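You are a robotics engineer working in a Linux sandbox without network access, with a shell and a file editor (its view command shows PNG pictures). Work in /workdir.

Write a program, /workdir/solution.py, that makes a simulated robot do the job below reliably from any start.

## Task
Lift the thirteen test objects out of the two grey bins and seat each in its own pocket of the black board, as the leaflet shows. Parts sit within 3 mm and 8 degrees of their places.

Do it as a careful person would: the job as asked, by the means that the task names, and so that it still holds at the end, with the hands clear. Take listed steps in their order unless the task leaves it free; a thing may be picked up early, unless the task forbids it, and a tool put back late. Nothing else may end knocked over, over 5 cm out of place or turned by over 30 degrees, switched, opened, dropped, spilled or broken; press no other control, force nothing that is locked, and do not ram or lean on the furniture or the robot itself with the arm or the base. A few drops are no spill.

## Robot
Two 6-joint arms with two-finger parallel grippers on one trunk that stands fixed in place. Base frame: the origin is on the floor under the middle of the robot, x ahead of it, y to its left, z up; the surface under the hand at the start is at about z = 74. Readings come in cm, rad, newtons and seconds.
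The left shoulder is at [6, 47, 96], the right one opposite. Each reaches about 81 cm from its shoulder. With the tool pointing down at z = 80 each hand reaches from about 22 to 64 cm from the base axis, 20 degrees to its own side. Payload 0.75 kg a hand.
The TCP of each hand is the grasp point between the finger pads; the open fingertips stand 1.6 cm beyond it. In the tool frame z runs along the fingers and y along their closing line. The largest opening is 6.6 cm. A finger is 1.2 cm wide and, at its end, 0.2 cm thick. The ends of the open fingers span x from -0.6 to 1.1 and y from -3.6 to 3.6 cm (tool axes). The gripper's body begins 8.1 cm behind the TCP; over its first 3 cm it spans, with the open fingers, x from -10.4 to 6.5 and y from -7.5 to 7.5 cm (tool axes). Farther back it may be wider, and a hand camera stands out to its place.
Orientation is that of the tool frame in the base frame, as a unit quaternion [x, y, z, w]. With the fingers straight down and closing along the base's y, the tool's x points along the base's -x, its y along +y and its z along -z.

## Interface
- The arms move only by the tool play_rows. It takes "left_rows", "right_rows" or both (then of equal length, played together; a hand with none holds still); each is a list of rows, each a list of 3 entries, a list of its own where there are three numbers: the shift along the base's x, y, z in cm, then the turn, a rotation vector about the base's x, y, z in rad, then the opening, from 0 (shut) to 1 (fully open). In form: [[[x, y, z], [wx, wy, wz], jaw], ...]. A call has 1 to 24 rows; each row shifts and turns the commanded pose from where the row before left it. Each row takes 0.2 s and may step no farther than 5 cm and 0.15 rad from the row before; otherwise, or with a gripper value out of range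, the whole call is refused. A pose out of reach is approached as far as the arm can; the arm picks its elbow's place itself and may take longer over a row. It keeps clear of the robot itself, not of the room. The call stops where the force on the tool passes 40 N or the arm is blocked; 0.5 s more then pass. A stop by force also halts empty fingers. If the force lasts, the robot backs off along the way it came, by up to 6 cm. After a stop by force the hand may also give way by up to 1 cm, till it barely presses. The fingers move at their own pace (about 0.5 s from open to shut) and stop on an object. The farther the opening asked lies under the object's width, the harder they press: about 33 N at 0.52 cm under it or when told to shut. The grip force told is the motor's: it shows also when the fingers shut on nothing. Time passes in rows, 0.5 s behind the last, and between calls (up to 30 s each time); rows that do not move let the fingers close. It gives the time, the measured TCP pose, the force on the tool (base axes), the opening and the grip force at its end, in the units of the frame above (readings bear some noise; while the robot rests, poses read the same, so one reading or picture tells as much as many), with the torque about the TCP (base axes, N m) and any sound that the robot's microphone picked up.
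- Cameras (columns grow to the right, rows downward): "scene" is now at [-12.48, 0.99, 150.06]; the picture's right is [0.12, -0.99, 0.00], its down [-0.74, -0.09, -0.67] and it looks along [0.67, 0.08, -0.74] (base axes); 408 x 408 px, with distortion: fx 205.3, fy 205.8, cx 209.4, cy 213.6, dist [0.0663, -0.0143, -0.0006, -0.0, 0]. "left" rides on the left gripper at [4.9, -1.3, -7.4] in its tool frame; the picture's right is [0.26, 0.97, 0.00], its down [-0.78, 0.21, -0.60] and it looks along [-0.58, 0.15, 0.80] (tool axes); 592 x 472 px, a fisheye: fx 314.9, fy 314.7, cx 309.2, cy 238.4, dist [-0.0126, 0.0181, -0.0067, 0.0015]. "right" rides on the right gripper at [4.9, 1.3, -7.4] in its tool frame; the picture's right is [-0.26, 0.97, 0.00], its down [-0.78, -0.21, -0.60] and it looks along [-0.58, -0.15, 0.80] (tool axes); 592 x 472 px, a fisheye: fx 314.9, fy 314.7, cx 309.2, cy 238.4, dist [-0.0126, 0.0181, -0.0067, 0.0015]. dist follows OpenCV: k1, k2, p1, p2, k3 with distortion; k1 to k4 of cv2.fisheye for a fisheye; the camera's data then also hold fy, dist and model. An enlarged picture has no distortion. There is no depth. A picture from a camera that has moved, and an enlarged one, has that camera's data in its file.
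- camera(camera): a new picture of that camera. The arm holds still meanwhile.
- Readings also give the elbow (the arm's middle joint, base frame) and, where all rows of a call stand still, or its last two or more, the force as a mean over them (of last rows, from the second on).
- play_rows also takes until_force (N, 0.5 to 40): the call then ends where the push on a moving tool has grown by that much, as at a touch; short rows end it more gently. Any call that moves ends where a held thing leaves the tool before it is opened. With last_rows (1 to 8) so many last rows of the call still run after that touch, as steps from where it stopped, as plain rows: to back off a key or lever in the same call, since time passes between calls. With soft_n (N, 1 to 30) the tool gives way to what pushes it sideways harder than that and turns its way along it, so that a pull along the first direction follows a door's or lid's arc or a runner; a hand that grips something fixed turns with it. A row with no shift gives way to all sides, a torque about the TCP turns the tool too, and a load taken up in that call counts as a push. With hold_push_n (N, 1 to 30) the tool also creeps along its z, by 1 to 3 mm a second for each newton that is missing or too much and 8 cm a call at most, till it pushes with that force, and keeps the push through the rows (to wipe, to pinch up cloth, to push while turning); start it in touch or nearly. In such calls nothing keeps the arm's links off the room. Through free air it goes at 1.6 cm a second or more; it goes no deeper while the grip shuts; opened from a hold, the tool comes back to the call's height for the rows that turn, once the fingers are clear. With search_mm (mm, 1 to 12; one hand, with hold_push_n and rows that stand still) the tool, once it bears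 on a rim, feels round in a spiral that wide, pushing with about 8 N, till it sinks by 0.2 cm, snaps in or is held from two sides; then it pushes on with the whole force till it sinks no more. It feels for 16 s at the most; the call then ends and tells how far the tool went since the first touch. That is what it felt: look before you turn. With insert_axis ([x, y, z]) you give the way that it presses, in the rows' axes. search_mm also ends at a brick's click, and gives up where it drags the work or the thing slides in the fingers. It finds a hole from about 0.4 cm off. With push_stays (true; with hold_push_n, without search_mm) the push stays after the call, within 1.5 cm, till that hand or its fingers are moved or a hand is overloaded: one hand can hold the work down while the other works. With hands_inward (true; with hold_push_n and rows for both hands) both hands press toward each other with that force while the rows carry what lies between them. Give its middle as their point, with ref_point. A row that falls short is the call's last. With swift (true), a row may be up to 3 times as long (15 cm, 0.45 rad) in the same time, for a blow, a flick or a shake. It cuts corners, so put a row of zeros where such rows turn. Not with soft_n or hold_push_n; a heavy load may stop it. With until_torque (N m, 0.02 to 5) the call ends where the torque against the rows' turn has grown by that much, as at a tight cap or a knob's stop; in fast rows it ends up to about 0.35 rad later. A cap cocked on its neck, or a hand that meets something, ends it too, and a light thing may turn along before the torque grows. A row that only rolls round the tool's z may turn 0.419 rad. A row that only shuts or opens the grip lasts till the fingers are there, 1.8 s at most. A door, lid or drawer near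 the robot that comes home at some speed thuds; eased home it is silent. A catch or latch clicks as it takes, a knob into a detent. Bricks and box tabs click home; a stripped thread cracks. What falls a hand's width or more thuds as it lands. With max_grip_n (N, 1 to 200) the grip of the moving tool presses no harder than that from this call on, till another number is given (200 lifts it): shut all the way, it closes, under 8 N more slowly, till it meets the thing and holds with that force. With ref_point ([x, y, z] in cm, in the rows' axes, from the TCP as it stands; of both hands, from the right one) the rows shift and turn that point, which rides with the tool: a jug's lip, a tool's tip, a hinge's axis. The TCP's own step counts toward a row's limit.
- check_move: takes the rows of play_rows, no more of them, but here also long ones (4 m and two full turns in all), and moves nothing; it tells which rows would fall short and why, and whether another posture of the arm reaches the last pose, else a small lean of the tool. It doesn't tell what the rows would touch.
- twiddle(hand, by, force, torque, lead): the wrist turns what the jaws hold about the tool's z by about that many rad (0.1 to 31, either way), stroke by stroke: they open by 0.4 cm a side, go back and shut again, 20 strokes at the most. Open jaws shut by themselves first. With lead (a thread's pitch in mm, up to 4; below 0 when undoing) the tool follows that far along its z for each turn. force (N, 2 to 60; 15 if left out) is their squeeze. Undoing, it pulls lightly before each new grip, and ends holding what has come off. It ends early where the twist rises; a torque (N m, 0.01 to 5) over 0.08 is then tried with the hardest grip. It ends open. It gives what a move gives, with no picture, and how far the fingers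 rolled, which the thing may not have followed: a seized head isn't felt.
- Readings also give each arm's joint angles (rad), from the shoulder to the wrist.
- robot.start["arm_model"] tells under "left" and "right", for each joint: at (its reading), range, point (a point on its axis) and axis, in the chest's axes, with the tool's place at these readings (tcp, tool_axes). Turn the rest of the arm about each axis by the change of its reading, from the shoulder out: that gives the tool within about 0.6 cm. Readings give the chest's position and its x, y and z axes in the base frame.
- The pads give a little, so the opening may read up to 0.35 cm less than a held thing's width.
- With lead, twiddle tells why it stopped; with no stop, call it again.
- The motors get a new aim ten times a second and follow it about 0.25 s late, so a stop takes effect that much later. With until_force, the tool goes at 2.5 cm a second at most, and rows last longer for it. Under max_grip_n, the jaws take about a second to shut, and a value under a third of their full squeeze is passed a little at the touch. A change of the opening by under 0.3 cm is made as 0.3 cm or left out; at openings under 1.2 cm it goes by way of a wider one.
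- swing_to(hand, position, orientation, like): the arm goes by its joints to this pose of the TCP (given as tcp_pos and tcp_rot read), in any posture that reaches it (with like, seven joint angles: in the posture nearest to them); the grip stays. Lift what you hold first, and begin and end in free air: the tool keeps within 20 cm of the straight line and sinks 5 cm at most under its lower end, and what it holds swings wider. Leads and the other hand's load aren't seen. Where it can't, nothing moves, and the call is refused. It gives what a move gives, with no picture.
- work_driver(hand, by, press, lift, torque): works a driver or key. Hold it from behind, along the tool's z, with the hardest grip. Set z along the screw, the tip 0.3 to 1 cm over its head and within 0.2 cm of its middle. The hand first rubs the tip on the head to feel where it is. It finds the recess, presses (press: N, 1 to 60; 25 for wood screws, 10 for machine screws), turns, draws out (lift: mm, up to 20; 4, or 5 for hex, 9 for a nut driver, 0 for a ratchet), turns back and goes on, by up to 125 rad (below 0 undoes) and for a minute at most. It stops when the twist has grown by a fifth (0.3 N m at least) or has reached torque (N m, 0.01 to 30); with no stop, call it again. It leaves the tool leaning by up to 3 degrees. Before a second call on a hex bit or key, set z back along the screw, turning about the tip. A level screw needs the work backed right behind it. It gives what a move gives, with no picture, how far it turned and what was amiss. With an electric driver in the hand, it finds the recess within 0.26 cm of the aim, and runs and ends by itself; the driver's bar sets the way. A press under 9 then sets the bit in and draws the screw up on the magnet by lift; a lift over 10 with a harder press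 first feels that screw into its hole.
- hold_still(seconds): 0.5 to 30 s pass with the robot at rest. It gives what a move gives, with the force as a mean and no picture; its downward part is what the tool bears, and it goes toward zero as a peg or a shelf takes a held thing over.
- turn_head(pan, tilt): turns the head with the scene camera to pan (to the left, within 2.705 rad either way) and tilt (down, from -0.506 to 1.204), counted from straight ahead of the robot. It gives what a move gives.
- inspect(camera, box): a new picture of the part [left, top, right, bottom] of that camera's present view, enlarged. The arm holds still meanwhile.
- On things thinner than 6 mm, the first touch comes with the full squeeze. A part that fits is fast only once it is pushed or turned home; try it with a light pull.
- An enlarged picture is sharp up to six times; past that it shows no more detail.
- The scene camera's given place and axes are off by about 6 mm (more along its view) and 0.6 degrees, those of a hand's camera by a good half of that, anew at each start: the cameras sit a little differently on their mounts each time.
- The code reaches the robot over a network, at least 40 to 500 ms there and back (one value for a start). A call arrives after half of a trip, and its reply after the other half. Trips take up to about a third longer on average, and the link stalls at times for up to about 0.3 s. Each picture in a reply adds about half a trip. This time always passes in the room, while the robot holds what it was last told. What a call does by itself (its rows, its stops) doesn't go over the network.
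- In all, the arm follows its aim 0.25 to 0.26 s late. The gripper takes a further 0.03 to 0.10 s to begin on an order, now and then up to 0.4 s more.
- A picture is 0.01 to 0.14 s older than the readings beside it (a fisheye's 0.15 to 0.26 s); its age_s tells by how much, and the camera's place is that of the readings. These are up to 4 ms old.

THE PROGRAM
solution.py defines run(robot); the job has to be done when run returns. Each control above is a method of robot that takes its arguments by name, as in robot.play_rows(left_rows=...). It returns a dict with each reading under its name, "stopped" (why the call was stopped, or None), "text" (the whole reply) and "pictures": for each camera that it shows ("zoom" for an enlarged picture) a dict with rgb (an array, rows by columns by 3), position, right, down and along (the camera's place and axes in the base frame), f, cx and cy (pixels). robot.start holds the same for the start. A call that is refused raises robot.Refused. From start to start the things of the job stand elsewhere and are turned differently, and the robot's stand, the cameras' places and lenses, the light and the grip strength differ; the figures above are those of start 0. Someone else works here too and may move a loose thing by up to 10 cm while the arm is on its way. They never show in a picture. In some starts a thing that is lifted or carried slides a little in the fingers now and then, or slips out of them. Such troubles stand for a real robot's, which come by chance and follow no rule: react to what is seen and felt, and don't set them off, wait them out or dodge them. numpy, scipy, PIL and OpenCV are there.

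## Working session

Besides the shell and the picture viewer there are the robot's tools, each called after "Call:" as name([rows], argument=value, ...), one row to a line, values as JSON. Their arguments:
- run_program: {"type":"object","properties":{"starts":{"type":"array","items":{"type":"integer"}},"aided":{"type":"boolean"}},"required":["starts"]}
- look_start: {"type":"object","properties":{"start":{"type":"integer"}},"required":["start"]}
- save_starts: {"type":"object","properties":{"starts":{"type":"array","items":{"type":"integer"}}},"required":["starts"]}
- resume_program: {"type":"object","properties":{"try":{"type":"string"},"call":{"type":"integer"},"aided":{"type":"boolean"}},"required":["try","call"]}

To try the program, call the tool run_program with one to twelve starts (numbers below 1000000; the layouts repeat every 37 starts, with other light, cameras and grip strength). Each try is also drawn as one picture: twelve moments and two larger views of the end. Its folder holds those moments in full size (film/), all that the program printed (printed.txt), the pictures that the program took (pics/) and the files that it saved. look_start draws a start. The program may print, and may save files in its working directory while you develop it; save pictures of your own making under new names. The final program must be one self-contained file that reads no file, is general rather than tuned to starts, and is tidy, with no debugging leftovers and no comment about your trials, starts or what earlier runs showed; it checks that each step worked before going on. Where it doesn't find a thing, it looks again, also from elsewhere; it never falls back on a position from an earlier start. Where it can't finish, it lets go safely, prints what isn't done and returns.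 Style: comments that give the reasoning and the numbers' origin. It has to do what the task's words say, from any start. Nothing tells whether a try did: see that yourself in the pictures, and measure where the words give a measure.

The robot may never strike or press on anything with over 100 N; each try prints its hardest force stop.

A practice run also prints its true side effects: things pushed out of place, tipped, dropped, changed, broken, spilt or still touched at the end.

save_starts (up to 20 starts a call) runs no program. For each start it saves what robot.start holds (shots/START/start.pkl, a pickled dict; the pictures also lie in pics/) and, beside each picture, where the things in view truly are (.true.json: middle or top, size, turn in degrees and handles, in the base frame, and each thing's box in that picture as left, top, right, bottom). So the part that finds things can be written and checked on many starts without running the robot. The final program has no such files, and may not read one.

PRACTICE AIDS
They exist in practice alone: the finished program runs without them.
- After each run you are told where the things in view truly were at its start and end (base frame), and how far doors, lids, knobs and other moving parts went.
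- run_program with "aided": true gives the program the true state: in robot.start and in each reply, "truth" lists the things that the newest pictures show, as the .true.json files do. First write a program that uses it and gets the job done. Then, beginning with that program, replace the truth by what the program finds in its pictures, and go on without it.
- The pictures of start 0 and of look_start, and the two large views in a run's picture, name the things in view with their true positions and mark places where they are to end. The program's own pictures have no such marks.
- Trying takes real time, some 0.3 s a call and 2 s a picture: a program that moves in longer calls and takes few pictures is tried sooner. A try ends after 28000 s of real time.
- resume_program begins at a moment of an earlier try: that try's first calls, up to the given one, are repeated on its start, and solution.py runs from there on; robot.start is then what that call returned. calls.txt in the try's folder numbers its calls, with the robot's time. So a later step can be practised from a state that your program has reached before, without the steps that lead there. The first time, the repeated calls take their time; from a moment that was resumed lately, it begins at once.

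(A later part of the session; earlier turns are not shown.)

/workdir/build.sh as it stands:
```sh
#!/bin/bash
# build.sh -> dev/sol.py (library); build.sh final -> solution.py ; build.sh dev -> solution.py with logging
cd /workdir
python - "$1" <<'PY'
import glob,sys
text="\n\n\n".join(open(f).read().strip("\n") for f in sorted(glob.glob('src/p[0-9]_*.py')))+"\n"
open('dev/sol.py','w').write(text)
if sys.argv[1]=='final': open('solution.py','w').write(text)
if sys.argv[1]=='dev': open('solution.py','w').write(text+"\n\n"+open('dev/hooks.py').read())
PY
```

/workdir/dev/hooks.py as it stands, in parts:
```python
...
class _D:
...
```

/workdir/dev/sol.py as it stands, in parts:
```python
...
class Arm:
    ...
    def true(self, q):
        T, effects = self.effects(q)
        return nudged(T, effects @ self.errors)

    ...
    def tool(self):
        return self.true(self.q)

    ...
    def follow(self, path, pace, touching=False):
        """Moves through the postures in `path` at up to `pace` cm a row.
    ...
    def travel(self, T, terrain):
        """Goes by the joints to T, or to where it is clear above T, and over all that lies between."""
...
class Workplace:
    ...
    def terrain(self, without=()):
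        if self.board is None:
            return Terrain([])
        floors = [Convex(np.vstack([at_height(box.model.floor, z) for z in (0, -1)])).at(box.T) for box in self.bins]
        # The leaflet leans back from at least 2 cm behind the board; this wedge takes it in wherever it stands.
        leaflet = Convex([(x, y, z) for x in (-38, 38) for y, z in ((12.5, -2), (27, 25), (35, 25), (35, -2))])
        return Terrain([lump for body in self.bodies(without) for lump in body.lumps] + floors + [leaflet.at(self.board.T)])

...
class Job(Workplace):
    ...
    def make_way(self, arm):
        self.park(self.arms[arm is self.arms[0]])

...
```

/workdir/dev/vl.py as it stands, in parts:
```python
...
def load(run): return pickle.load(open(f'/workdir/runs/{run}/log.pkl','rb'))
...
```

```bash
cd /workdir && cat src/p4_arm.py | cut -c1-170; sed -n 1,75p src/p5_plan.py | cut -c1-170
```

```text
# ----------------------------------------------------------------------------------------------
# The arms. Three poses of a hand are kept apart: as commanded, as read from the motors, and the
# true one, which is in the frame in which the board was found and is learnt from the hand camera.
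# ----------------------------------------------------------------------------------------------


class Trouble(Exception):
    """A step didn't go as planned; the job looks again and plans anew."""


class Impossible(Trouble):
    """Trying again at once won't help."""


class Arm:
    # Links (cm) and the kink in the upper arm (rad), as in robot.start["arm_model"].
    UPPER, KINK, FORE, HAND = 30.585, 0.196, 30.0, 19.97
    TOOL = np.array([[0, 0, 1], [0, 1, 0], [-1, 0, 0]])
    # Joint ranges. The elbow is never driven straighter than 0.3, and the wrist is kept bent
    # one way, so that the arm never has to flip its forearm.
    LOW, HIGH = np.array([-3.05, -1.8, 0.3, -3.05, 0.08, -3.05]), np.array([3.05, 1.221, 3.1, 3.05, 2.19, 3.05])
    # A joint rests off its command (mrad) by a constant, by its sag for each cm of the weight's lever,
    # and by friction. These measured means and spreads only start the estimate, which learns from every move.
    LAGS = np.array([(0, 0, 2.8), (0, 0.42, 2.2), (0, 0.2, 2.2), (0, 1.5, 2.8), (0, 0.6, 2.8), (0, 0, 2.8)])
    LAG_SPREADS = np.array([(1.5, 0, 1.2), (3, 0.1, 0.9), (3, 0.1, 1), (2, 0.8, 1.5), (2, 0.4, 1.5), (2, 0, 1.5)])
    LAG_SCATTER = np.array([1.0, 2.5, 4.0, 2.5, 3.0, 2.5])
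    # Spreads of what puts the true pose off the read one: the joints' zeros, their sag under the
    # hand's weight, the shoulder's place, the hand's seat on the wrist, and a rest that changes with posture.
    ERRORS = np.r_[np.full(6, 1.0 * DEG), np.full(6, 0.7 * DEG), spread(0.8, 0.6), spread(0.3, 2.0), spread(0.12, 0.5)]

    def __init__(self, robot, name):
        self.robot, self.name, self.side = robot, name, 1 if name == "left" else -1
        self.shoulder = np.array(robot.start["arm_model"][name]["point"][1]) + robot.start["chest position"]
        self.mirror = np.array([-self.side, 1, 1, -self.side, 1, -self.side])
        self.gripper = Gripper(self.side)
        self.read(robot.start)
        self.command, self.jaw = self.forward(self.q), self.gripper.width / Gripper.FULL
        self.offset, self.adrift = np.zeros(6), True  # adrift: the commanded pose isn't known exactly
        self.lags, self.lag_covariance = self.LAGS.copy(), np.eye(3) * self.LAG_SPREADS[:, None] ** 2
        self.mount = inverse(self.command) @ View(robot.start["pictures"][name]).given
        self.errors, self.covariance, self.seen_at = np.zeros(len(self.ERRORS)), np.diag(self.ERRORS ** 2), self.q
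        self.cargo = None  # a Body in the tool's frame

    def read(self, reply):
        self.q = np.delete(reply[f"{self.name}_joint angles"], 2) * self.mirror
        self.gripper.width = reply[f"{self.name}_width"]

    # Kinematics, for one posture or a stack of them.

    def chain(self, q):
        """The tool's pose, each joint's axis, and a point on each axis."""
        base = about(2, q[..., 0])
        elbow = self.shoulder + (base @ about(1, q[..., 1] + self.KINK))[..., 2] * self.UPPER
        fore = base @ about(1, q[..., 1] + q[..., 2] - np.pi / 2)
        wrist, rolled = elbow + fore[..., 0] * self.FORE, fore @ about(0, q[..., 3])
        hand = rolled @ about(1, q[..., 4]) @ about(0, q[..., 5])
        axes = np.stack([base[..., 2], base[..., 1], base[..., 1], fore[..., 0], rolled[..., 1], hand[..., 0]], -2)
        points = np.stack([self.shoulder + 0 * elbow] * 2 + [elbow] + [wrist] * 3, -2)
        return pose(hand @ self.TOOL, wrist + hand[..., 0] * self.HAND), axes, points

    def forward(self, q):
        return self.chain(q)[0]

    @staticmethod
    def levers(T, axes, points):
        """The lever about each joint of the hand's weight, which is taken to act 12 cm behind the TCP."""
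        return np.cross(axes, T[..., None, :3, 3] - 12 * T[..., None, :3, 2] - points)[..., 2]

    def solve(self, T):
        """The joints for a read pose, and the reach to spare; beyond its reach the wrist stops short."""
        x, y, z = np.moveaxis(T[..., :3, 3] - self.HAND * T[..., :3, 2] - self.shoulder, -1, 0)
        distance, slope = np.sqrt(x * x + y * y + z * z), np.arctan2(np.hypot(x, y), z)
        # The upper arm can't be lowered to level, so a low wrist needs a bent elbow. It sags 7 mrad past its command.
        beyond = np.maximum(slope - self.KINK - self.HIGH[1] - 0.007, 0)
        least = np.maximum(beyond + np.arcsin(np.minimum(np.sin(beyond) * self.UPPER / self.FORE, 1)),
                           self.LOW[2] - self.KINK)
        squares, product = self.UPPER ** 2 + self.FORE ** 2, 2 * self.UPPER * self.FORE
        bend = np.maximum(np.arccos(np.clip((distance ** 2 - squares) / product, -1, 1)), least)
        upper = slope - np.arctan2(self.FORE * np.sin(bend), self.UPPER + self.FORE * np.cos(bend))
        fore = about(2, np.arctan2(y, x)) @ about(1, upper + bend - np.pi / 2)
        R = fore.swapaxes(-1, -2) @ T[..., :3, :3] @ self.TOOL.T
        q = [np.arctan2(y, x), upper - self.KINK, bend + self.KINK, np.arctan2(R[..., 1, 0], -R[..., 2, 0]),
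             np.arccos(np.clip(R[..., 0, 0], -1, 1)), np.arctan2(R[..., 0, 1], R[..., 0, 2])]
        return np.stack(q, -1), np.sqrt(squares + product * np.cos(least)) - distance

    # The true pose. A Kalman filter keeps the errors listed in ERRORS.

    def effects(self, q):
        """The read pose, and how each error shifts and turns the hand from there."""
        T, axes, points = self.chain(q)
        joints = np.concatenate([np.cross(axes, T[..., None, :3, 3] - points), axes], -1).swapaxes(-1, -2)
        sag = self.levers(T, axes, points)[..., None, :] / [1, 50, 30, 8, 8, 8]  # as shares of the usual levers
        lever = T[..., :3, 3] - [50, 0, TABLE_Z]
        rest = np.eye(6) * self.nearness(q)[..., None, None]
        return T, np.concatenate([joints, joints * sag, carried(np.eye(4), lever), carried(T, 0 * lever), rest], -1)

    def nearness(self, q):
        return np.exp(-length(q - self.seen_at) / 0.8)

    def true(self, q):
        T, effects = self.effects(q)
        return nudged(T, effects @ self.errors)

    @property
    def tool(self):
        return self.true(self.q)

    def joints_for(self, T):
        """The joints that put the hand truly at T, and the reach to spare."""
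        q, spare = self.solve(T)
        for _ in range(2):
            q, spare = self.solve(nudged(T, -self.effects(q)[1] @ self.errors))
        return q, spare

    def expected_camera(self):
        """Moves the filter on to the present posture; gives the camera as it should stand."""
        kept = np.r_[np.ones(len(self.ERRORS) - 6), np.full(6, 0.95 * self.nearness(self.q))]
        self.errors, self.seen_at = self.errors * kept, self.q
        self.covariance = self.covariance * np.outer(kept, kept) + np.diag(self.ERRORS ** 2 * (1 - kept ** 2))
        tool = self.tool
        self.to_camera = carried(np.eye(4), tool[:3, :3] @ self.mount[:3, 3]) @ self.effects(self.q)[1]
        return Body(None, tool @ self.mount, self.to_camera @ self.covariance @ self.to_camera.T)

    def learn(self, camera):
        """Takes over what a fit made of the expected camera."""
        gain = self.covariance @ self.to_camera.T @ np.linalg.inv(camera.prior)
        self.errors = self.errors + gain @ gap(camera.T, camera.expected)
        self.covariance = self.covariance + gain @ (camera.covariance - camera.prior) @ gain.T

    # Moving.

    def send(self, commands):
        """Plays rows through the commanded poses."""
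        rows = []
        for T in commands:
            step = gap(T, self.command)
            for left in range(int(max(length(step[:3]) / 4.5, length(step[3:]) / 0.14)) + 1, 0, -1):
                # The robot rounds what it is sent; rounding here keeps track of its commanded pose.
                step = gap(T, self.command) / left
                rows.append([step[:3].round(2).tolist(), step[3:].round(3).tolist(), round(self.jaw, 2)])
                self.command = nudged(self.command, np.r_[rows[-1][0], rows[-1][1]])
        for first in range(0, len(rows), 24):
            reply = self.robot.play_rows(**{f"{self.name}_rows": rows[first:first + 24]})
            self.read(reply)
            if reply["stopped"]:
                self.command, self.offset, self.adrift = self.forward(self.q), np.zeros(6), True
                raise Trouble(f"the {self.name} arm was stopped: {reply['stopped']}")
            if self.cargo and self.gripper.width < 0.5:
                self.command, self.offset, self.adrift = self.forward(self.q), np.zeros(6), True
                raise Trouble(f"the {self.cargo.model.name} has slipped out")

    def swing(self, T):
        """Goes to a pose given outright, after which the commanded pose is known exactly."""
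        like = np.insert(self.solve(T)[0] * self.mirror, 2, 0)
        position, orientation = T[:3, 3].round(2), Rotation.from_matrix(T[:3, :3]).as_quat().round(3)
        self.read(self.robot.swing_to(hand=self.name, position=position.tolist(), orientation=orientation.tolist(),
                                      like=like.tolist()))
        self.command, self.adrift = pose(Rotation.from_quat(orientation).as_matrix(), position), False
        self.offset = self.solve(self.command)[0] - self.q

    def lag_terms(self, q, direction):
        levers = self.levers(*self.chain(q))
        return np.stack([1 + 0 * levers, levers, direction * np.maximum(np.abs(levers) / 10, 1)], -1)

    def learn_lags(self, direction):
        """One step of recursive least squares for each joint that has just moved."""
        terms = self.lag_terms(self.q, direction)
        self.lag_covariance[:, 0, 0] += 0.3 ** 2
        shared = (self.lag_covariance @ terms[..., None])[..., 0] * np.abs(direction)[:, None]
        gain = shared / ((shared * terms).sum(1) + self.LAG_SCATTER ** 2)[:, None]
        surprise = 1000 * self.offset - (terms * self.lags).sum(1)
        self.lags += gain * np.clip(surprise, -4 * self.LAG_SCATTER, 4 * self.LAG_SCATTER)[:, None]
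        self.lag_covariance -= gain[:, :, None] * shared[:, None]

    def follow(self, path, pace, touching=False):
        """Moves through the postures in `path` at up to `pace` cm a row.

        Each joint's command leads it by its lag, so where a joint turns back its slack is taken up first."""
        commands, last, turned_at, direction = [self.q + self.offset], self.q, self.q, np.zeros(6)
        for q in path:
            moving = np.abs(q - turned_at) > 0.0008  # half an encoder's step
            direction, turned_at = np.where(moving, np.sign(q - turned_at), direction), np.where(moving, q, turned_at)
            lead = np.where(direction, (self.lag_terms(q, direction) * self.lags).sum(1) / 1000, self.offset)
            commands, last = commands + [last + lead, q + lead], q
        commands = np.clip(commands, self.LOW, self.HIGH)
        steps = gap(self.forward(commands[1:]), self.forward(commands[:-1]))
        way = np.r_[0, np.cumsum(np.maximum(length(steps[:, :3]), 20 * length(steps[:, 3:])))]
        # The arm strays by about a twentieth of its step and takes some six rows to get over it, so
        # the last rows shrink by 0.3 each; it then lands within about a millimetre.
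        stations, step = [0.0], 0.0
        while len(stations) < 2 or stations[-1] < way[-1]:
            step = min(pace, step + 0.6, 0.3 * (way[-1] - stations[-1]) + 0.025)
            stations.append(stations[-1] + step)
        self.send(self.forward(np.array([np.interp(stations[1:], way, joint) for joint in commands.T]).T))
        self.offset = commands[-1] - self.q
        if not (touching or self.adrift):
            self.learn_lags(direction)

    def line_to(self, T, pace=1.2, touching=False):
        """Moves the hand in a straight line to the true pose T."""
        start = self.tool
        shares = np.linspace(0, 1, int(length(gap(T, start)[:3]) / 0.5) + 2)[1:, None]
        self.follow(self.joints_for(nudged(start, gap(T, start) * shares))[0], pace, touching)

    def set_jaw(self, width):
        self.jaw = float(np.clip(width / Gripper.FULL, 0, 1))
        self.send([self.command])

    def points(self):
        """Points round the hand and what it holds, in the tool's frame."""
        points = self.gripper.points(max(self.gripper.width, self.jaw * Gripper.FULL))
        return points if self.cargo is None else np.vstack([points, moved(self.cargo.T, self.cargo.model.hull.corners)])

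    def rise(self, terrain):
        """Goes straight up till the hand and what it holds are clear for travel."""
        for _ in range(3):
            lift = terrain.lift(self.tool[None], self.points())[0] + 3 * self.adrift
            if lift < 0.6:
                break
            self.line_to(shifted(self.tool, UP * lift))
            if self.adrift:
                self.swing(self.forward(self.q + self.offset))

    def travel(self, T, terrain):
        """Goes by the joints to T, or to where it is clear above T, and over all that lies between."""
        self.rise(terrain)
        if self.adrift:
            self.swing(self.forward(self.q + self.offset))
        poses = self.true(np.linspace(self.q, self.joints_for(T)[0], 41))
        heights, lifts = poses[:, 2, 3], terrain.lift(poses, self.points())
        if self.cargo is None:
            # Someone may have moved a part, so an empty hand passes 1.5 cm over the tallest that a bin could hold.
            tallest = Bin.FLOOR_Z + max(solid.height for solid in SOLIDS)
            lifts = np.maximum(lifts, tallest + 1.5 - moved(poses, self.points())[..., 2].min(1))
        way = np.r_[0, np.cumsum(length(gap(poses[1:], poses[:-1]) * [1, 1, 0, 8, 8, 8]))]
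        # Where the hand is fast it strays more, so it gets up to 1 cm more room there.
        lowest = heights + lifts + np.minimum(np.minimum(way, way[-1] - way) / 6, 1)
        # Climbs start early, at a slope of 1 in 1, and there are no dips between two humps.
        wanted = np.maximum((lowest - np.abs(way - way[:, None])).max(1), np.linspace(heights[0], T[2, 3], len(way)))
        wanted = np.minimum(np.maximum.accumulate(wanted), np.maximum.accumulate(wanted[::-1])[::-1])
        self.follow(self.joints_for(shifted(poses, np.outer(wanted - heights, UP)))[0], 2.6)
# ----------------------------------------------------------------------------------------------
# Planning. The far pockets are reached only with an outstretched arm and a hand that leans by up
# to 60 degrees, which a bin's walls rarely allow, and some only by the other arm. So a part is
# set down on the table and taken anew wherever no single grip is good at both ends.
# ----------------------------------------------------------------------------------------------

HOPELESS, AWKWARD = 1000.0, 30.0  # costs; a move that is easy in every way costs about 1
RELEASE = 0.45  # how far each finger is drawn back from a part that has been put down


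class Terrain:
    """The height of whatever stands on the table. Hands come straight down, so heights tell all."""

    CELL, CORNER, SHAPE = 0.25, np.array([5.0, -80.0]), (380, 640)
    # Margins (cm) beside and above things, and the cost of a hand that comes within them.
    MARGINS = np.array([(0.2, 0.05, HOPELESS), (0.5, 0.2, 3.0), (0.9, 0.4, 1.0), (1.5, 0.7, 0.4)])

    def __init__(self, lumps):
        height = np.full(self.SHAPE, TABLE_Z, np.float32)
        for lump in lumps:
            (i0, j0), (i1, j1) = self.cells(lump.corners.min(0)), self.cells(lump.corners.max(0))
            xy = self.CORNER + self.CELL * (np.dstack(np.mgrid[i0:i1 + 1, j0:j1 + 1]) + 0.5)
            upward = np.where(np.abs(lump.planes[:, 2]) < 1e-4, 1e-4, lump.planes[:, 2])
            # Upright faces are moved out by half a cell, so that thin walls don't fall between cells.
            z = (0.1 * length(lump.planes[:, :2]) - xy @ lump.planes[:, :2].T - lump.planes[:, 3]) / upward
            top = np.minimum(z[..., upward > 0].min(-1), lump.corners[:, 2].max())
            patch = height[i0:i1 + 1, j0:j1 + 1]
            patch[:] = np.where(top >= z[..., upward < 0].max(-1), np.maximum(top, patch), patch)
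        sizes = 2 * np.rint(self.MARGINS[:, 0] / self.CELL).astype(int) + 1
        self.heights = np.dstack([cv2.dilate(height, cv2.getStructuringElement(cv2.MORPH_ELLIPSE, (n, n))) + float(above)
                                  for n, above in zip(sizes, self.MARGINS[:, 1])])

    def cells(self, points):
        return np.moveaxis(np.clip((points[..., :2] - self.CORNER) / self.CELL, 0, np.array(self.SHAPE) - 1), -1, 0).astype(int)

    def intrusion(self, points):
        """How deep each set of points dips into each margin."""
        i, j = self.cells(points)
        return (self.heights[i, j] - points[..., 2:].astype(np.float32)).max(-2)

    def cost(self, points):
        return np.clip(self.intrusion(points) / 0.2, 0, 1) @ self.MARGINS[:, 2]

    def lift(self, tools, points):
        """How far each pose of a hand has to rise to pass 1.5 cm over everything."""
        return self.intrusion(moved(tools, points))[:, -1] + 0.8


class Grips:
    """The ways to hold a solid: tool poses in its frame, with the jaws' widths and a cost for each."""

    PLAY = 0.75  # between each open finger and the solid; the hand is placed to about 0.2 cm

    def __init__(self, solid, tools, widths, costs):
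        self.solid, self.tools, self.widths, self.costs = solid, tools, widths, costs
        across = np.abs(moved(inverse(tools), solid.hull.corners)[..., 1]).max(1)
        self.openings = np.minimum(2 * (across + self.PLAY), Gripper.FULL)

    @classmethod
    def of(cls, solid, thorough):
        """Each pinch, either way round and from every 5 degrees about it, but for twins of one another.

        A thorough set also has the awkward pinches, and all of them with the fingertips 0.3 cm less deep."""
        kept, known = [], set()
        for (axis, middle, width, cost), back in itertools.product(solid.pinches, (0, 0.3) if thorough else (0,)):
            if cost >= 5 and not thorough:
                continue
            down = np.array([0, 1.0, 0]) if abs(axis[2]) > 0.9 else -UP
            ways = [(axis, 0)] if isinstance(solid, Ball) else itertools.product((axis, -axis), range(0, 360, 5))
            for y, angle in ways:
                z = turn(y * angle * DEG) @ down
                tool = pose(np.c_[np.cross(y, z), y, z], middle - back * z) @ pose(t=-Gripper.PAD)
                if tuple(np.rint(tool * 97).flat) not in known:
                    known |= {tuple(np.rint(twin * 97).flat) for twin in solid.turns @ tool}
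                    kept.append((tool, width, cost + 10 * back))
```

```bash
cd /workdir && python - <<'E'
import pickle,numpy as np
np.set_printoptions(linewidth=200,suppress=True,precision=3)
D=pickle.load(open('runs/018_start48/data.pkl','rb'))
on=False
for d in D:
    if d['kind']=='look': on=47<=d['n']<=69
    elif d['kind']=='move' and on: print('goal',d['goal'][[1,2,4]],'q',d['q'][[1,2,4]],'cmd',(d['q']+d['offset'])[[1,2,4]],'off0',d['off0'][[1,2,4]],'T' if d['touching'] else '')
E
sed -n '/PICK small/,/SEATED small/p' runs/018_start48/log.txt | tail -16 | cut -c1-180
```

```text
goal [1.188 0.64  0.491] q [1.183 0.651 0.482] cmd [1.178 0.626 0.492] off0 [-0.012 -0.012 -0.002] 
goal [1.2   0.641 0.477] q [1.197 0.641 0.476] cmd [1.191 0.625 0.473] off0 [-0.005 -0.025  0.01 ] 
goal [1.226 0.634 0.458] q [1.204 0.637 0.452] cmd [1.217 0.618 0.454] off0 [-0.006 -0.016 -0.003] T
goal [1.185 0.65  0.48 ] q [1.178 0.66  0.48 ] cmd [1.136 0.647 0.484] off0 [ 0.013 -0.019  0.002] 
goal [1.199 0.647 0.469] q [1.196 0.653 0.469] cmd [1.191 0.631 0.465] off0 [-0.042 -0.013  0.004] 
goal [1.222 0.643 0.449] q [1.204 0.635 0.456] cmd [1.204 0.635 0.456] off0 [-0.005 -0.022 -0.004] T
goal [1.133 0.648 0.515] q [1.122 0.635 0.525] cmd [1.086 0.644 0.519] off0 [0. 0. 0.] 
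goal [1.173 0.662 0.479] q [1.169 0.67  0.471] cmd [1.126 0.658 0.475] off0 [-0.038 -0.003 -0.007] 
goal [1.183 0.656 0.474] q [1.183 0.658 0.48 ] cmd [1.175 0.64  0.479] off0 [-0.043 -0.012  0.004] 
goal [1.195 0.658 0.46 ] q [1.199 0.648 0.471] cmd [1.187 0.639 0.458] off0 [-0.008 -0.018 -0.001] 
goal [1.219 0.649 0.442] q [1.206 0.649 0.44 ] cmd [1.211 0.644 0.438] off0 [-0.012 -0.009 -0.013] T
goal [1.179 0.664 0.465] q [1.178 0.668 0.464] cmd [1.133 0.658 0.467] off0 [ 0.005 -0.005 -0.002] 
goal [1.193 0.662 0.453] q [1.192 0.665 0.449] cmd [1.185 0.645 0.449] off0 [-0.045 -0.01   0.003] 
goal [1.215 0.656 0.436] q [1.206 0.66  0.436] cmd [1.207 0.638 0.433] off0 [-0.007 -0.02   0.   ] T
goal [1.176 0.674 0.457] q [1.178 0.67  0.463] cmd [1.131 0.667 0.46 ] off0 [ 0.001 -0.022 -0.003] 
goal [1.19  0.669 0.445] q [1.185 0.684 0.449] cmd [1.181 0.667 0.441] off0 [-0.047 -0.003 -0.003] 
goal [1.188 0.675 0.441] q [1.19  0.674 0.435] cmd [1.181 0.658 0.437] off0 [-0.004 -0.017 -0.008] 
goal [1.212 0.667 0.423] q [1.206 0.66  0.433] cmd [1.204 0.65  0.419] off0 [-0.009 -0.016  0.002] T
goal [1.169 0.673 0.456] q [1.162 0.684 0.454] cmd [1.124 0.667 0.458] off0 [-0.002 -0.01  -0.014] 
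goal [1.162 0.687 0.45 ] q [1.161 0.684 0.452] cmd [1.118 0.68  0.447] off0 [-0.038 -0.017  0.004] 
goal [1.171 0.688 0.441] q [1.176 0.7   0.433] cmd [1.163 0.681 0.437] off0 [-0.043 -0.004 -0.005] 
goal [1.183 0.688 0.426] q [1.18  0.696 0.426] cmd [1.175 0.67  0.424] off0 [-0.013 -0.019  0.004] 
goal [1.183 0.69  0.422] q [1.187 0.682 0.429] cmd [1.176 0.671 0.419] off0 [-0.005 -0.026 -0.002] 
goal [1.207 0.683 0.404] q [1.208 0.682 0.408] cmd [1.198 0.675 0.401] off0 [-0.011 -0.011 -0.01 ] T
goal [1.087 0.699 0.507] q [1.082 0.698 0.508] cmd [1.043 0.681 0.509] off0 [-0.01  -0.007 -0.007] 
goal [-0.583  2.241  1.442] q [-0.581  2.234  1.44 ] cmd [-0.593  2.233  1.445] off0 [-0.039 -0.017  0.001] 
goal [0.702 1.289 0.762] q [0.707 1.283 0.768] cmd [0.696 1.274 0.76 ] off0 [-0.009 -0.002  0.005] 
[ 179  470.2]   look 64 l jump [ 0.1   0.09  0.02  0.11 -0.05  0.11] cargo sup 0.90 d [-0.01  0.    0.01  0.01 -0.02 -0.04] | boa82 spo90 cub54 cro63 ova89 tri84 | 0.3s
[ 180  474.4]   move l by [-0.12 -0.   -0.72] err [-0.14  0.21 -0.8   0.15  0.56  0.18] dq [ 1  5 12 -4 -8 -1] F [-6.5, 5.7, 2.1] w 2.55
[ 181  474.4]   look 65 l jump [-0.02 -0.03  0.01 -0.01 -0.05 -0.11] cargo sup 0.89 d [ 0.   -0.   -0.   -0.01  0.17  0.03] | boa83 ova98 tri75 | 0.3s
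[ 182  477.6]   move l by [ 0.17 -0.17  0.09] err [-0.07  0.11 -0.1  -0.04  0.37  0.17] dq [ 1 -3  8 -4  0 -1] F [-16.3, 14.3, 3.7] w 2.55
[ 183  477.6]   look 66 l jump [-0.06 -0.05 -0.02 -0.03  0.03 -0.1 ] cargo sup 0.88 d [-0.   -0.   -0.   -0.    0.11  0.  ] | boa81 ova99 tri74 | 0.3s
[ 183  477.6]   miss 0.16 up 1.06 [-0.13  0.06  1.05  0.02  0.48 -0.  ]
[ 184  480.6]   move l by [ 0.13 -0.05  0.08] err [ 0.   -0.04 -0.02  0.09  0.11  0.1 ] dq [-1  4 -8  4  7 -5] F [-14.7, 13.0, 4.2] w 2.55
[ 185  480.6]   look 67 l jump [-0.01 -0.03  0.02 -0.05 -0.    0.03] cargo sup 0.95 d [-0.   -0.   -0.   -0.01  0.11  0.04] | boa81 ova96 tri76 | 0.4s
[ 185  480.6]   miss 0.05 up 1.13 [ 0.   -0.05  1.13  0.14  0.15 -0.  ]
[ 186  484.6]   move l by [ 0.02  0.07 -1.13] err [-0.06 -0.   -0.11  0.11  0.2  -0.01] dq [ 0  1 -1 -1  4  0] F [-12.9, 11.1, 5.4] w 2.55
[ 187  484.6]   look 68 l jump [ 0.03  0.03 -0.03  0.09  0.01  0.08] cargo sup 0.78 d [ 0.    0.    0.01  0.    0.08 -0.  ] | boa83 | 1.5s
[ 187  484.6]   miss 0.06 up -0.14 [-0.03  0.03 -0.14  0.25  0.27 -0.  ]
[ 188  488.0]   jaw l 3.65 -> 3.66 grip 0.1
[ 189  492.4]   move l by [-0.09 -0.08  6.65] err [ 0.05 -0.03  0.41 -0.23 -0.18  0.02] dq [ 0 -5 -1 -1  1  0] F [6.0, -4.4, -5.2] w 3.66
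[ 190  492.4]   look 69 l jump [-0.02 -0.01 -0.01  0.02  0.08 -0.01]  | boa86 bin56 spo76 cub83 cro79 rub66 ova92 tri84 sma89 | 0.4s
[ 190  492.4] SEATED small skittle sup 0.89 off [-0.03  0.06  0.01 -0.17 -0.97  0.  ] 
```

```bash
cd /workdir && python - <<'E'
import pickle,numpy as np,glob
np.set_printoptions(linewidth=200,suppress=True,precision=3)
for run in sorted(glob.glob('runs/01[3-8]*')):
    try: D=pickle.load(open(run+'/data.pkl','rb'))
    except: continue
    for arm in ('left','right'):
        M=[(d['goal'][1],d['q'][1],d['q'][1]+d['offset'][1]) for d in D if d['kind']=='move' and d['arm']==arm and d['goal'][1]>1.195]
        if M: M.sort(); print(run[5:],arm,len(M),'goal/q/cmd',*[np.array(m) for m in M[-3:]])
for s in sorted(glob.glob('shots/*/start.pkl'))[:4]:
    st=pickle.load(open(s,'rb')); print(st['arm_model']['left']['range'][1],st['arm_model']['right']['range'][1],st['arm_model']['left']['at'][1])
E
sed -n 75,160p src/p5_plan.py | cut -c1-170
```

```text
015_start10 right 2 goal/q/cmd [1.202 1.201 1.192] [1.216 1.215 1.209]
016_start10 left 2 goal/q/cmd [1.199 1.196 1.191] [1.227 1.22  1.219]
016_start47 left 1 goal/q/cmd [1.213 1.21  1.205]
016_start84 left 8 goal/q/cmd [1.216 1.215 1.205] [1.228 1.222 1.218] [1.228 1.223 1.217]
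017_start40 right 3 goal/q/cmd [1.204 1.201 1.197] [1.209 1.208 1.203] [1.228 1.223 1.221]
018_start48 left 8 goal/q/cmd [1.219 1.206 1.211] [1.222 1.204 1.204] [1.226 1.204 1.217]
[-1.81514, 1.22173] [-1.81514, 1.22173] 0.20438
[-1.81514, 1.22173] [-1.81514, 1.22173] 0.14957
[-1.81514, 1.22173] [-1.81514, 1.22173] 0.15952
[-1.81514, 1.22173] [-1.81514, 1.22173] 0.19042
                    kept.append((tool, width, cost + 10 * back))
        return cls(solid, *map(np.array, zip(*kept)))

    def rate(self, arm, place, terrain, openings):
        """For each grip, the cost and pose of the best hand that holds the solid so at `place`."""
        tools = (place @ self.solid.turns)[None] @ self.tools[:, None]
        costs = np.full(tools.shape[:2], HOPELESS)
        tried = (tools[..., 2, 2] < -np.cos(66 * DEG)) & (np.abs(tools[..., 2, 1]) < np.sin(22 * DEG))
        if tried.any():
            tried[tried] = arm.solve(tools[tried])[1] > -3
        if tried.any():
            costs[tried] = posture_cost(arm, tools[tried])
            # Of the many turns of a round solid, only the handiest are checked for room.
            tried &= (costs < HOPELESS) & (costs <= np.sort(costs, 1)[:, :100 if len(costs) == 1 else 24][:, -1:])
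            costs[~tried] = HOPELESS
            costs[tried] += terrain.cost(moved(tools[tried], arm.gripper.points(openings[np.nonzero(tried)[0]])))
        best = np.arange(len(costs)), costs.argmin(1)
        return costs[best], tools[best]


def posture_cost(arm, tools):
    q, spare = arm.joints_for(tools)

    def over(value, easy, scale):
        return (np.maximum(value - easy, 0) / scale) ** 2

    # The hand leans with its camera underneath, which then sees the board ever more edgewise.
    lean = np.arcsin(-tools[:, 2, 0])
    cost = (over(-spare, -2.5, 1.5) + over(-spare, -0.5, 0.25) + over(-q[:, 4], -0.6, 0.2) + over(q[:, 4], 1.8, 0.25)
            + over(np.abs(q[:, 3]), 0.8, 0.8) + over(np.abs(q[:, 5]), 1.0, 2.0) + over(np.abs(q[:, 5]), 2.6, 0.2)
            + over(lean, 15 * DEG, 30 * DEG) + over(-lean, 0, 30 * DEG) + over(np.abs(tools[:, 2, 1]), 0, 0.15))
    within = ((q[:, 3:] > arm.LOW[3:] + 0.05) & (q[:, 3:] < arm.HIGH[3:] - 0.05)).all(1)
    return np.where(within & (spare > -0.3), cost, HOPELESS)


class Plan:
    """The cheapest way from where a solid is to its seat, with up to two stops on the way.

    Stops and seats are (pose, cost) pairs, and each stop gets the cost of going on from there."""

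    MOVE = 4.0  # the cost of one more pick and place

    def __init__(self, grips, arms, terrain, seats, stops):
        self.grips, self.arms, self.terrain, self.seats, self.stops = grips, arms, terrain, seats, stops
        # For each arm and grip, the cost of the rest of the way: straight to the seat, and by any way.
        self.direct = np.array([np.min([self.putting(arm, grips, T)[0] + cost for T, cost in seats[arm]], 0) for arm in arms])
        self.onward, self.stop_costs = self.direct, None

    def putting(self, arm, grips, place):
        return grips.rate(arm, place, self.terrain, grips.widths + 2 * RELEASE)

    def add_stops(self):
        """Rating the stops takes seconds, so it is left till one could be of use."""
        if self.stop_costs is None:
            grips, self.stop_costs = self.grips, np.zeros(0)
            if self.stops:
                at_stop = np.array([[grips.rate(arm, T, self.terrain, grips.openings)[0] + cost / 2 for arm in self.arms]
                                    for T, cost in self.stops])
                for _ in range(2):
                    self.stop_costs = self.MOVE + (at_stop + grips.costs + self.onward).min((1, 2))
                    self.onward = np.minimum(self.onward, (at_stop + self.stop_costs[:, None, None]).min(0))

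    def first_grip(self, place):
        """The cost of the whole way from `place`, and the arm, grip and hand pose to begin it with."""
        costs, tools = zip(*[self.grips.rate(arm, place, self.terrain, self.grips.openings) for arm in self.arms])
        costs = np.array(costs) + self.grips.costs
        if (costs + self.direct).min() > costs.min() + self.direct.min() + self.MOVE:
            self.add_stops()
        a, g = np.unravel_index((costs + self.onward).argmin(), costs.shape)
        return (costs + self.onward)[a, g], self.arms[a], g, tools[a][g]

    def destination(self, arm):
        """Where to take the solid as it now lies in the hand: the cost, the solid's place and the hand's pose."""
        grip = Grips(self.grips.solid, inverse(arm.cargo.T)[None], np.array([arm.gripper.width]), np.zeros(1))

        def rated(places):
            return [(costs[0] + cost, T, tools[0]) for T, cost in places for costs, tools in [self.putting(arm, grip, T)]]

        options = rated(self.seats[arm])
        if min(option[0] for option in options) > min(self.direct.min() + 2 * self.MOVE, HOPELESS - 1):
            self.add_stops()
            options += rated([(T, cost / 2 + rest) for (T, cost), rest in zip(self.stops, self.stop_costs)])
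        return min(options, key=lambda option: option[0])
```

```bash
cd /workdir && cat > dev/tweak.py <<'E'
def _do(self):
    for arm in self.arms:
        self.make_way(arm)
        h=np.arctan2(*(self.board.T[:3,3]-arm.shoulder)[1::-1]); out=[]
        for dh in (0,0.1*arm.side):
            q=np.array([h+dh,1.15,0.55,0,0.5,0])
            arm.travel(arm.true(q),self.terrain())
            try: arm.follow([np.r_[q[0],1.24,q[2:]]],0.5,True)
            except Trouble as t: out.append(str(t)[:70])
            out.append((round(float(arm.q[1]),4),_D.rows[arm.name+'_force'],round(float(arm.tool[2,3]),1)))
        print(arm.name,out,'zero',round(float(arm.errors[1]),3))
    return {}
Job.do=_do
E
./build.sh dev
```

```text
(no output)
```

Call:
run_program(starts=[48,84,38,39,44], aided=true)

```text
start 48: the program ran to its end; ended at 136 s after 42 calls; force stops 4, the hardest at 40 N; side effects: none; picture: runs/019_start48/film.png
truly, at the start (base frame, cm): cross block middle [65.0, -34.9, 76.0], turned 99.0 degrees; small skittle middle [62.7, 27.2, 77.6], turned 131.0 degrees; triangle block middle [63.7, -48.3, 76.0], turned -2.0 degrees; oval block middle [49.3, 38.1, 75.9], turned -166.0 degrees; test cube middle [59.1, -31.4, 76.0], turned -70.0 degrees; wooden spool middle [60.8, -42.5, 76.6], turned -159.0 degrees; t-shaped block middle [48.4, 30.7, 76.0], turned 6.0 degrees; wooden ball middle [44.2, 23.4, 76.5], turned 28.0 degrees; test bar middle [51.1, -42.3, 75.9], turned -158.0 degrees; steel cylinder middle [56.0, 21.2, 76.8], turned 70.0 degrees; half-round block middle [55.6, 27.2, 76.0], turned 8.0 degrees; hexagon block middle [59.3, 38.1, 76.1], turned -167.0 degrees; rubber slab middle [53.0, -33.1, 75.8], turned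 131.0 degrees
truly, at the end (base frame, cm): cross block middle [65.0, -34.9, 76.0], turned 99.0 degrees; small skittle middle [62.7, 27.2, 77.6], turned 131.0 degrees; triangle block middle [63.7, -48.3, 76.0], turned -2.0 degrees; oval block middle [49.3, 38.1, 75.9], turned -166.0 degrees; test cube middle [59.1, -31.4, 76.0], turned -70.0 degrees; wooden spool middle [60.8, -42.5, 76.6], turned -159.0 degrees; t-shaped block middle [48.4, 30.7, 76.0], turned 6.0 degrees; wooden ball middle [44.2, 23.4, 76.5], turned 28.0 degrees; test bar middle [51.1, -42.3, 75.9], turned -158.0 degrees; steel cylinder middle [56.0, 21.2, 76.8], turned 70.0 degrees; half-round block middle [55.6, 27.2, 76.0], turned 8.0 degrees; hexagon block middle [59.3, 38.1, 76.1], turned -167.0 degrees; rubber slab middle [53.0, -33.1, 75.8], turned 131.0 degrees
left ['the left arm was stopped: stopped in row 16 (left hand): the force on ', (1.201, [12.9, -13.6, -2.0], 82.6), 'the left arm was stopped: stopped in row 14 (left hand): the force on ', (1.187, [-3.4, 4.1, 0.1], 84.8)] zero -0.003
right ['the right arm was stopped: stopped in row 13 (right hand): the force o', (1.197, [8.7, 7.3, -0.1], 83.3), 'the right arm was stopped: stopped in row 18 (right hand): the force o', (1.196, [-17.2, -12.2, 1.4], 82.5)] zero 0.005
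All thirteen parts are seated.

start 84: the program ran to its end; ended at 114 s after 36 calls; force stops 0; side effects: none; picture: runs/019_start84/film.png
truly, at the start (base frame, cm): cross block middle [61.9, -22.0, 76.0], turned -126.0 degrees; small skittle middle [63.7, 49.1, 77.6], turned -70.0 degrees; triangle block middle [53.1, -29.2, 76.0], turned -129.0 degrees; oval block middle [49.7, 31.4, 75.9], turned 138.0 degrees; test cube middle [70.1, -22.4, 76.0], turned 144.0 degrees; wooden spool middle [64.5, -29.9, 76.6], turned 47.0 degrees; t-shaped block middle [56.5, 32.7, 76.0], turned 68.0 degrees; wooden ball middle [56.7, 39.2, 76.5], turned -91.0 degrees; test bar middle [51.4, -20.2, 75.9], turned -121.0 degrees; steel cylinder middle [64.2, 32.9, 76.8], turned -170.0 degrees; half-round block middle [67.7, 43.3, 76.0], turned 119.0 degrees; hexagon block middle [54.1, 45.4, 76.1], turned -103.0 degrees; rubber slab middle [60.1, -36.6, 75.8], turned -8.0 degrees
truly, at the end (base frame, cm): cross block middle [61.9, -22.0, 76.0], turned -126.0 degrees; small skittle middle [63.7, 49.1, 77.6], turned -70.0 degrees; triangle block middle [53.1, -29.2, 76.0], turned -129.0 degrees; oval block middle [49.7, 31.4, 75.9], turned 138.0 degrees; test cube middle [70.1, -22.4, 76.0], turned 144.0 degrees; wooden spool middle [64.5, -29.9, 76.6], turned 47.0 degrees; t-shaped block middle [56.5, 32.7, 76.0], turned 68.0 degrees; wooden ball middle [56.7, 39.2, 76.5], turned -91.0 degrees; test bar middle [51.4, -20.2, 75.9], turned -121.0 degrees; steel cylinder middle [64.2, 32.9, 76.8], turned -170.0 degrees; half-round block middle [67.7, 43.3, 76.0], turned 119.0 degrees; hexagon block middle [54.1, 45.4, 76.1], turned -103.0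 degrees; rubber slab middle [60.1, -36.6, 75.8], turned -8.0 degrees
left [(1.225, [-11.5, 8.6, 2.8], 81.3), (1.225, [-22.8, 15.0, 4.2], 80.6)] zero -0.001
right [(1.225, [2.1, 2.7, 2.8], 82.1), (1.223, [4.2, 2.3, 3.8], 81.6)] zero -0.0
All thirteen parts are seated.

start 38: the program ran to its end; ended at 130 s after 39 calls; force stops 2, the hardest at 40 N; side effects: none; picture: runs/019_start38/film.png
truly, at the start (base frame, cm): cross block middle [62.0, -31.9, 76.0], turned -63.0 degrees; small skittle middle [53.3, 28.4, 77.6], turned 1.0 degrees; triangle block middle [49.9, -28.9, 76.0], turned -117.0 degrees; oval block middle [46.3, 33.0, 75.9], turned -34.0 degrees; test cube middle [60.4, -22.3, 76.0], turned -25.0 degrees; wooden spool middle [51.7, -37.3, 76.6], turned 78.0 degrees; t-shaped block middle [52.9, 34.5, 76.0], turned -90.0 degrees; wooden ball middle [65.9, 45.5, 76.5], turned -158.0 degrees; test bar middle [49.7, -22.5, 75.9], turned -19.0 degrees; steel cylinder middle [57.9, 37.9, 76.8], turned 66.0 degrees; half-round block middle [57.0, 44.2, 76.0], turned -69.0 degrees; hexagon block middle [48.7, 44.7, 76.1], turned 31.0 degrees; rubber slab middle [55.3, -27.6, 75.8], turned -88.0 degrees; toothed slider middle [46.8, -91.9, 75.7], turned 80.0 degrees; guide channel middle [34.5, -97.0, 74.8], turned -86.0 degrees
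truly, at the end (base frame, cm): cross block middle [62.0, -31.9, 76.0], turned -63.0 degrees; small skittle middle [53.3, 28.4, 77.6], turned 1.0 degrees; triangle block middle [49.9, -28.9, 76.0], turned -117.0 degrees; oval block middle [46.3, 33.0, 75.9], turned -34.0 degrees; test cube middle [60.4, -22.3, 76.0], turned -25.0 degrees; wooden spool middle [51.7, -37.3, 76.6], turned 78.0 degrees; t-shaped block middle [52.9, 34.5, 76.0], turned -90.0 degrees; wooden ball middle [65.9, 45.5, 76.5], turned -158.0 degrees; test bar middle [49.7, -22.5, 75.9], turned -19.0 degrees; steel cylinder middle [57.9, 37.9, 76.8], turned 66.0 degrees; half-round block middle [57.0, 44.2, 76.0], turned -69.0 degrees; hexagon block middle [48.7, 44.7, 76.1], turned 31.0 degrees; rubber slab middle [55.3, -27.6, 75.8], turned -88.0 degrees
left [(1.225, [-3.5, 2.4, 3.7], 81.7), (1.23, [-5.0, 3.2, 3.3], 81.3)] zero 0.0
right ['the right arm was stopped: stopped in row 16 (right hand): the force o', (1.21, [12.4, 12.0, -1.3], 81.4), 'the right arm was stopped: stopped in row 23 (right hand): the force o', (1.206, [-12.7, -11.6, 0.2], 81.6)] zero 0.004
All thirteen parts are seated.

start 39: the program ran to its end; ended at 120 s after 35 calls; force stops 0; side effects: none; picture: runs/019_start39/film.png
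truly, at the start (base frame, cm): cross block middle [60.4, -37.4, 76.0], turned 39.0 degrees; small skittle middle [52.3, 22.9, 77.6], turned 101.0 degrees; triangle block middle [47.3, -33.9, 76.0], turned -130.0 degrees; oval block middle [57.4, 38.3, 75.9], turned 84.0 degrees; test cube middle [62.1, -25.5, 76.0], turned -164.0 degrees; wooden spool middle [46.4, -43.0, 76.6], turned 134.0 degrees; t-shaped block middle [47.1, 41.1, 76.0], turned 71.0 degrees; wooden ball middle [50.8, 33.7, 76.5], turned 150.0 degrees; test bar middle [55.4, -29.6, 75.9], turned 85.0 degrees; steel cylinder middle [45.1, 34.5, 76.8], turned -78.0 degrees; half-round block middle [45.7, 26.3, 76.0], turned -110.0 degrees; hexagon block middle [61.2, 27.7, 76.1], turned -17.0 degrees; rubber slab middle [53.5, -40.7, 75.8], turned 55.0 degrees
truly, at the end (base frame, cm): cross block middle [60.4, -37.4, 76.0], turned 39.0 degrees; small skittle middle [52.3, 22.9, 77.6], turned 101.0 degrees; triangle block middle [47.3, -33.9, 76.0], turned -130.0 degrees; oval block middle [57.4, 38.3, 75.9], turned 84.0 degrees; test cube middle [62.1, -25.5, 76.0], turned -164.0 degrees; wooden spool middle [46.4, -43.0, 76.6], turned 134.0 degrees; t-shaped block middle [47.1, 41.1, 76.0], turned 71.0 degrees; wooden ball middle [50.8, 33.7, 76.5], turned 150.0 degrees; test bar middle [55.4, -29.6, 75.9], turned 85.0 degrees; steel cylinder middle [45.1, 34.5, 76.8], turned -78.0 degrees; half-round block middle [45.7, 26.3, 76.0], turned -110.0 degrees; hexagon block middle [61.2, 27.7, 76.1], turned -17.0 degrees; rubber slab middle [53.5, -40.7, 75.8], turned 55.0 degrees
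left [(1.225, [-1.0, 0.3, 2.7], 80.4), (1.225, [4.8, -3.9, 3.7], 80.7)] zero 0.003
right [(1.227, [6.7, 5.9, 1.5], 81.2), (1.223, [2.6, 1.6, 4.4], 81.7)] zero -0.002
All thirteen parts are seated.

start 44: the program ran to its end; ended at 134 s after 38 calls; force stops 0; side effects: none; picture: runs/019_start44/film.png
truly, at the start (base frame, cm): cross block middle [62.2, -26.3, 76.0], turned 159.0 degrees; small skittle middle [52.0, 34.3, 77.6], turned 105.0 degrees; triangle block middle [46.5, -18.3, 76.0], turned -86.0 degrees; oval block middle [48.8, 45.6, 75.9], turned 127.0 degrees; test cube middle [56.8, -14.7, 76.0], turned 84.0 degrees; wooden spool middle [52.8, -22.1, 76.6], turned -29.0 degrees; t-shaped block middle [62.2, 36.1, 76.0], turned -48.0 degrees; wooden ball middle [56.4, 47.2, 76.5], turned -120.0 degrees; test bar middle [45.4, -26.1, 75.9], turned -136.0 degrees; steel cylinder middle [43.7, 33.3, 76.8], turned 129.0 degrees; half-round block middle [63.3, 43.6, 76.0], turned -55.0 degrees; hexagon block middle [64.2, 50.5, 76.1], turned -56.0 degrees; rubber slab middle [53.9, -31.1, 75.8], turned 38.0 degrees
truly, at the end (base frame, cm): cross block middle [62.2, -26.3, 76.0], turned 159.0 degrees; small skittle middle [52.0, 34.3, 77.6], turned 105.0 degrees; triangle block middle [46.5, -18.3, 76.0], turned -86.0 degrees; oval block middle [48.8, 45.6, 75.9], turned 127.0 degrees; test cube middle [56.8, -14.7, 76.0], turned 84.0 degrees; wooden spool middle [52.8, -22.1, 76.6], turned -29.0 degrees; t-shaped block middle [62.2, 36.1, 76.0], turned -48.0 degrees; wooden ball middle [56.4, 47.2, 76.5], turned -120.0 degrees; test bar middle [45.4, -26.1, 75.9], turned -136.0 degrees; steel cylinder middle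 [43.7, 33.3, 76.8], turned 129.0 degrees; half-round block middle [63.3, 43.6, 76.0], turned -55.0 degrees; hexagon block middle [64.2, 50.5, 76.1], turned -56.0 degrees; rubber slab middle [53.9, -31.1, 75.8], turned 38.0 degrees
left [(1.223, [-7.5, 4.5, 2.8], 80.2), (1.223, [-14.9, 8.5, 5.2], 80.8)] zero 0.006
right [(1.229, [-0.3, -2.2, 1.0], 80.3), (1.229, [-4.4, -4.1, 1.2], 80.4)] zero 0.005
All thirteen parts are seated.
```

```bash
cd /workdir && rm dev/tweak.py && cat dev/pl1.py dev/pl2.py | head -60
```

```text
from vl import *
import glob,json
class Fake:
    def __init__(s,i): s.start=pickle.load(open(f'/workdir/shots/{i}/start.pkl','rb'))
Y0=[5,5,0,10,5,5,-5,10,5,5,5,-5]
def desc(arm,T):
    q,sp=arm.joints_for(T); return '%s l%3.0f sp%4.1f'%(arm.name[0],np.degrees(np.arcsin(-T[2,0])),sp)
def make(i):
    job=Job(Fake(i))
    t=json.load(open(glob.glob(f'/workdir/shots/{i}/pics/*scene.true.json')[0])); t=t if isinstance(t,list) else t.get('things',t)
    job.parts={BY[x['name']]:placed(BY[x['name']],truth_pose(x),LEVEL) for x in t if x['name'] in BY}
    B=flat_pose(60 if i==10 else 55,Y0[i],75.8,-90*DEG); job.board=Body(Board(),B); job.seated=job.board.model.filled
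    job.bins=[Body(Bin(),B@pose(t=(sg*Bin.OFFSET,0,Bin.FLOOR_Z-Board.TOP_Z))) for sg in(-1,1)]
    return job
def route(job,s):
    txt=''; t0=time.time()
    for k in range(4):
        plan,(c,arm,g,T)=job.choose(job.plans(s),lambda p:p.first_grip(job.parts[s].T))
        if c>=HOPELESS: txt+=' HOPELESS'; break
        arm.cargo=Body(s,inverse(plan.grips.tools[g])); arm.gripper.width=plan.grips.widths[g]
        c2,place,T2=plan.destination(arm); is_seat=length(place[:2,3]-job.seat(s)[:2,3])<2
        txt+=' | %.0f w%.1f g%.0f %s'%(c,plan.grips.widths[g],plan.grips.costs[g],desc(arm,T))+(' -> %.0f %s t%.0f'%(c2,desc(arm,T2),np.degrees(np.arccos(min(abs(place[2,2]),1)))) if is_seat else ' z%.1f'%place[2,2])
        job.parts[s]=placed(s,place,LEVEL); arm.cargo=None
        if is_seat: break
    return '%-8s %.0fs'%(s.name[:8],time.time()-t0)+txt
if __name__=='__main__':
  for i in map(int,sys.argv[1:]):
    job=make(i); print('== layout',i)
    for s in SOLIDS:
        print(route(job,s)); job.parts[s]=Body(s,job.seat(s)); job.seated.add(s)
from pl1 import *
import pl1
def desc(arm,T):
    q,sp=arm.joints_for(T); return '%s l%3.0f sp%4.1f j4 %.1f j5 %.2f'%(arm.name[0],np.degrees(np.arcsin(-T[2,0])),sp,q[3],q[4])
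pl1.desc=desc
for dx,dy in [eval(a) for a in sys.argv[1:]]:
    job=make(10); print('board',60+dx,5+dy)
    for b in job.bodies(): b.T=shifted(b.T,np.array([dx,dy,0]))
    for s in SOLIDS[:4]:
        print(route(job,s)); job.parts[s]=Body(s,job.seat(s)); job.seated.add(s)
```

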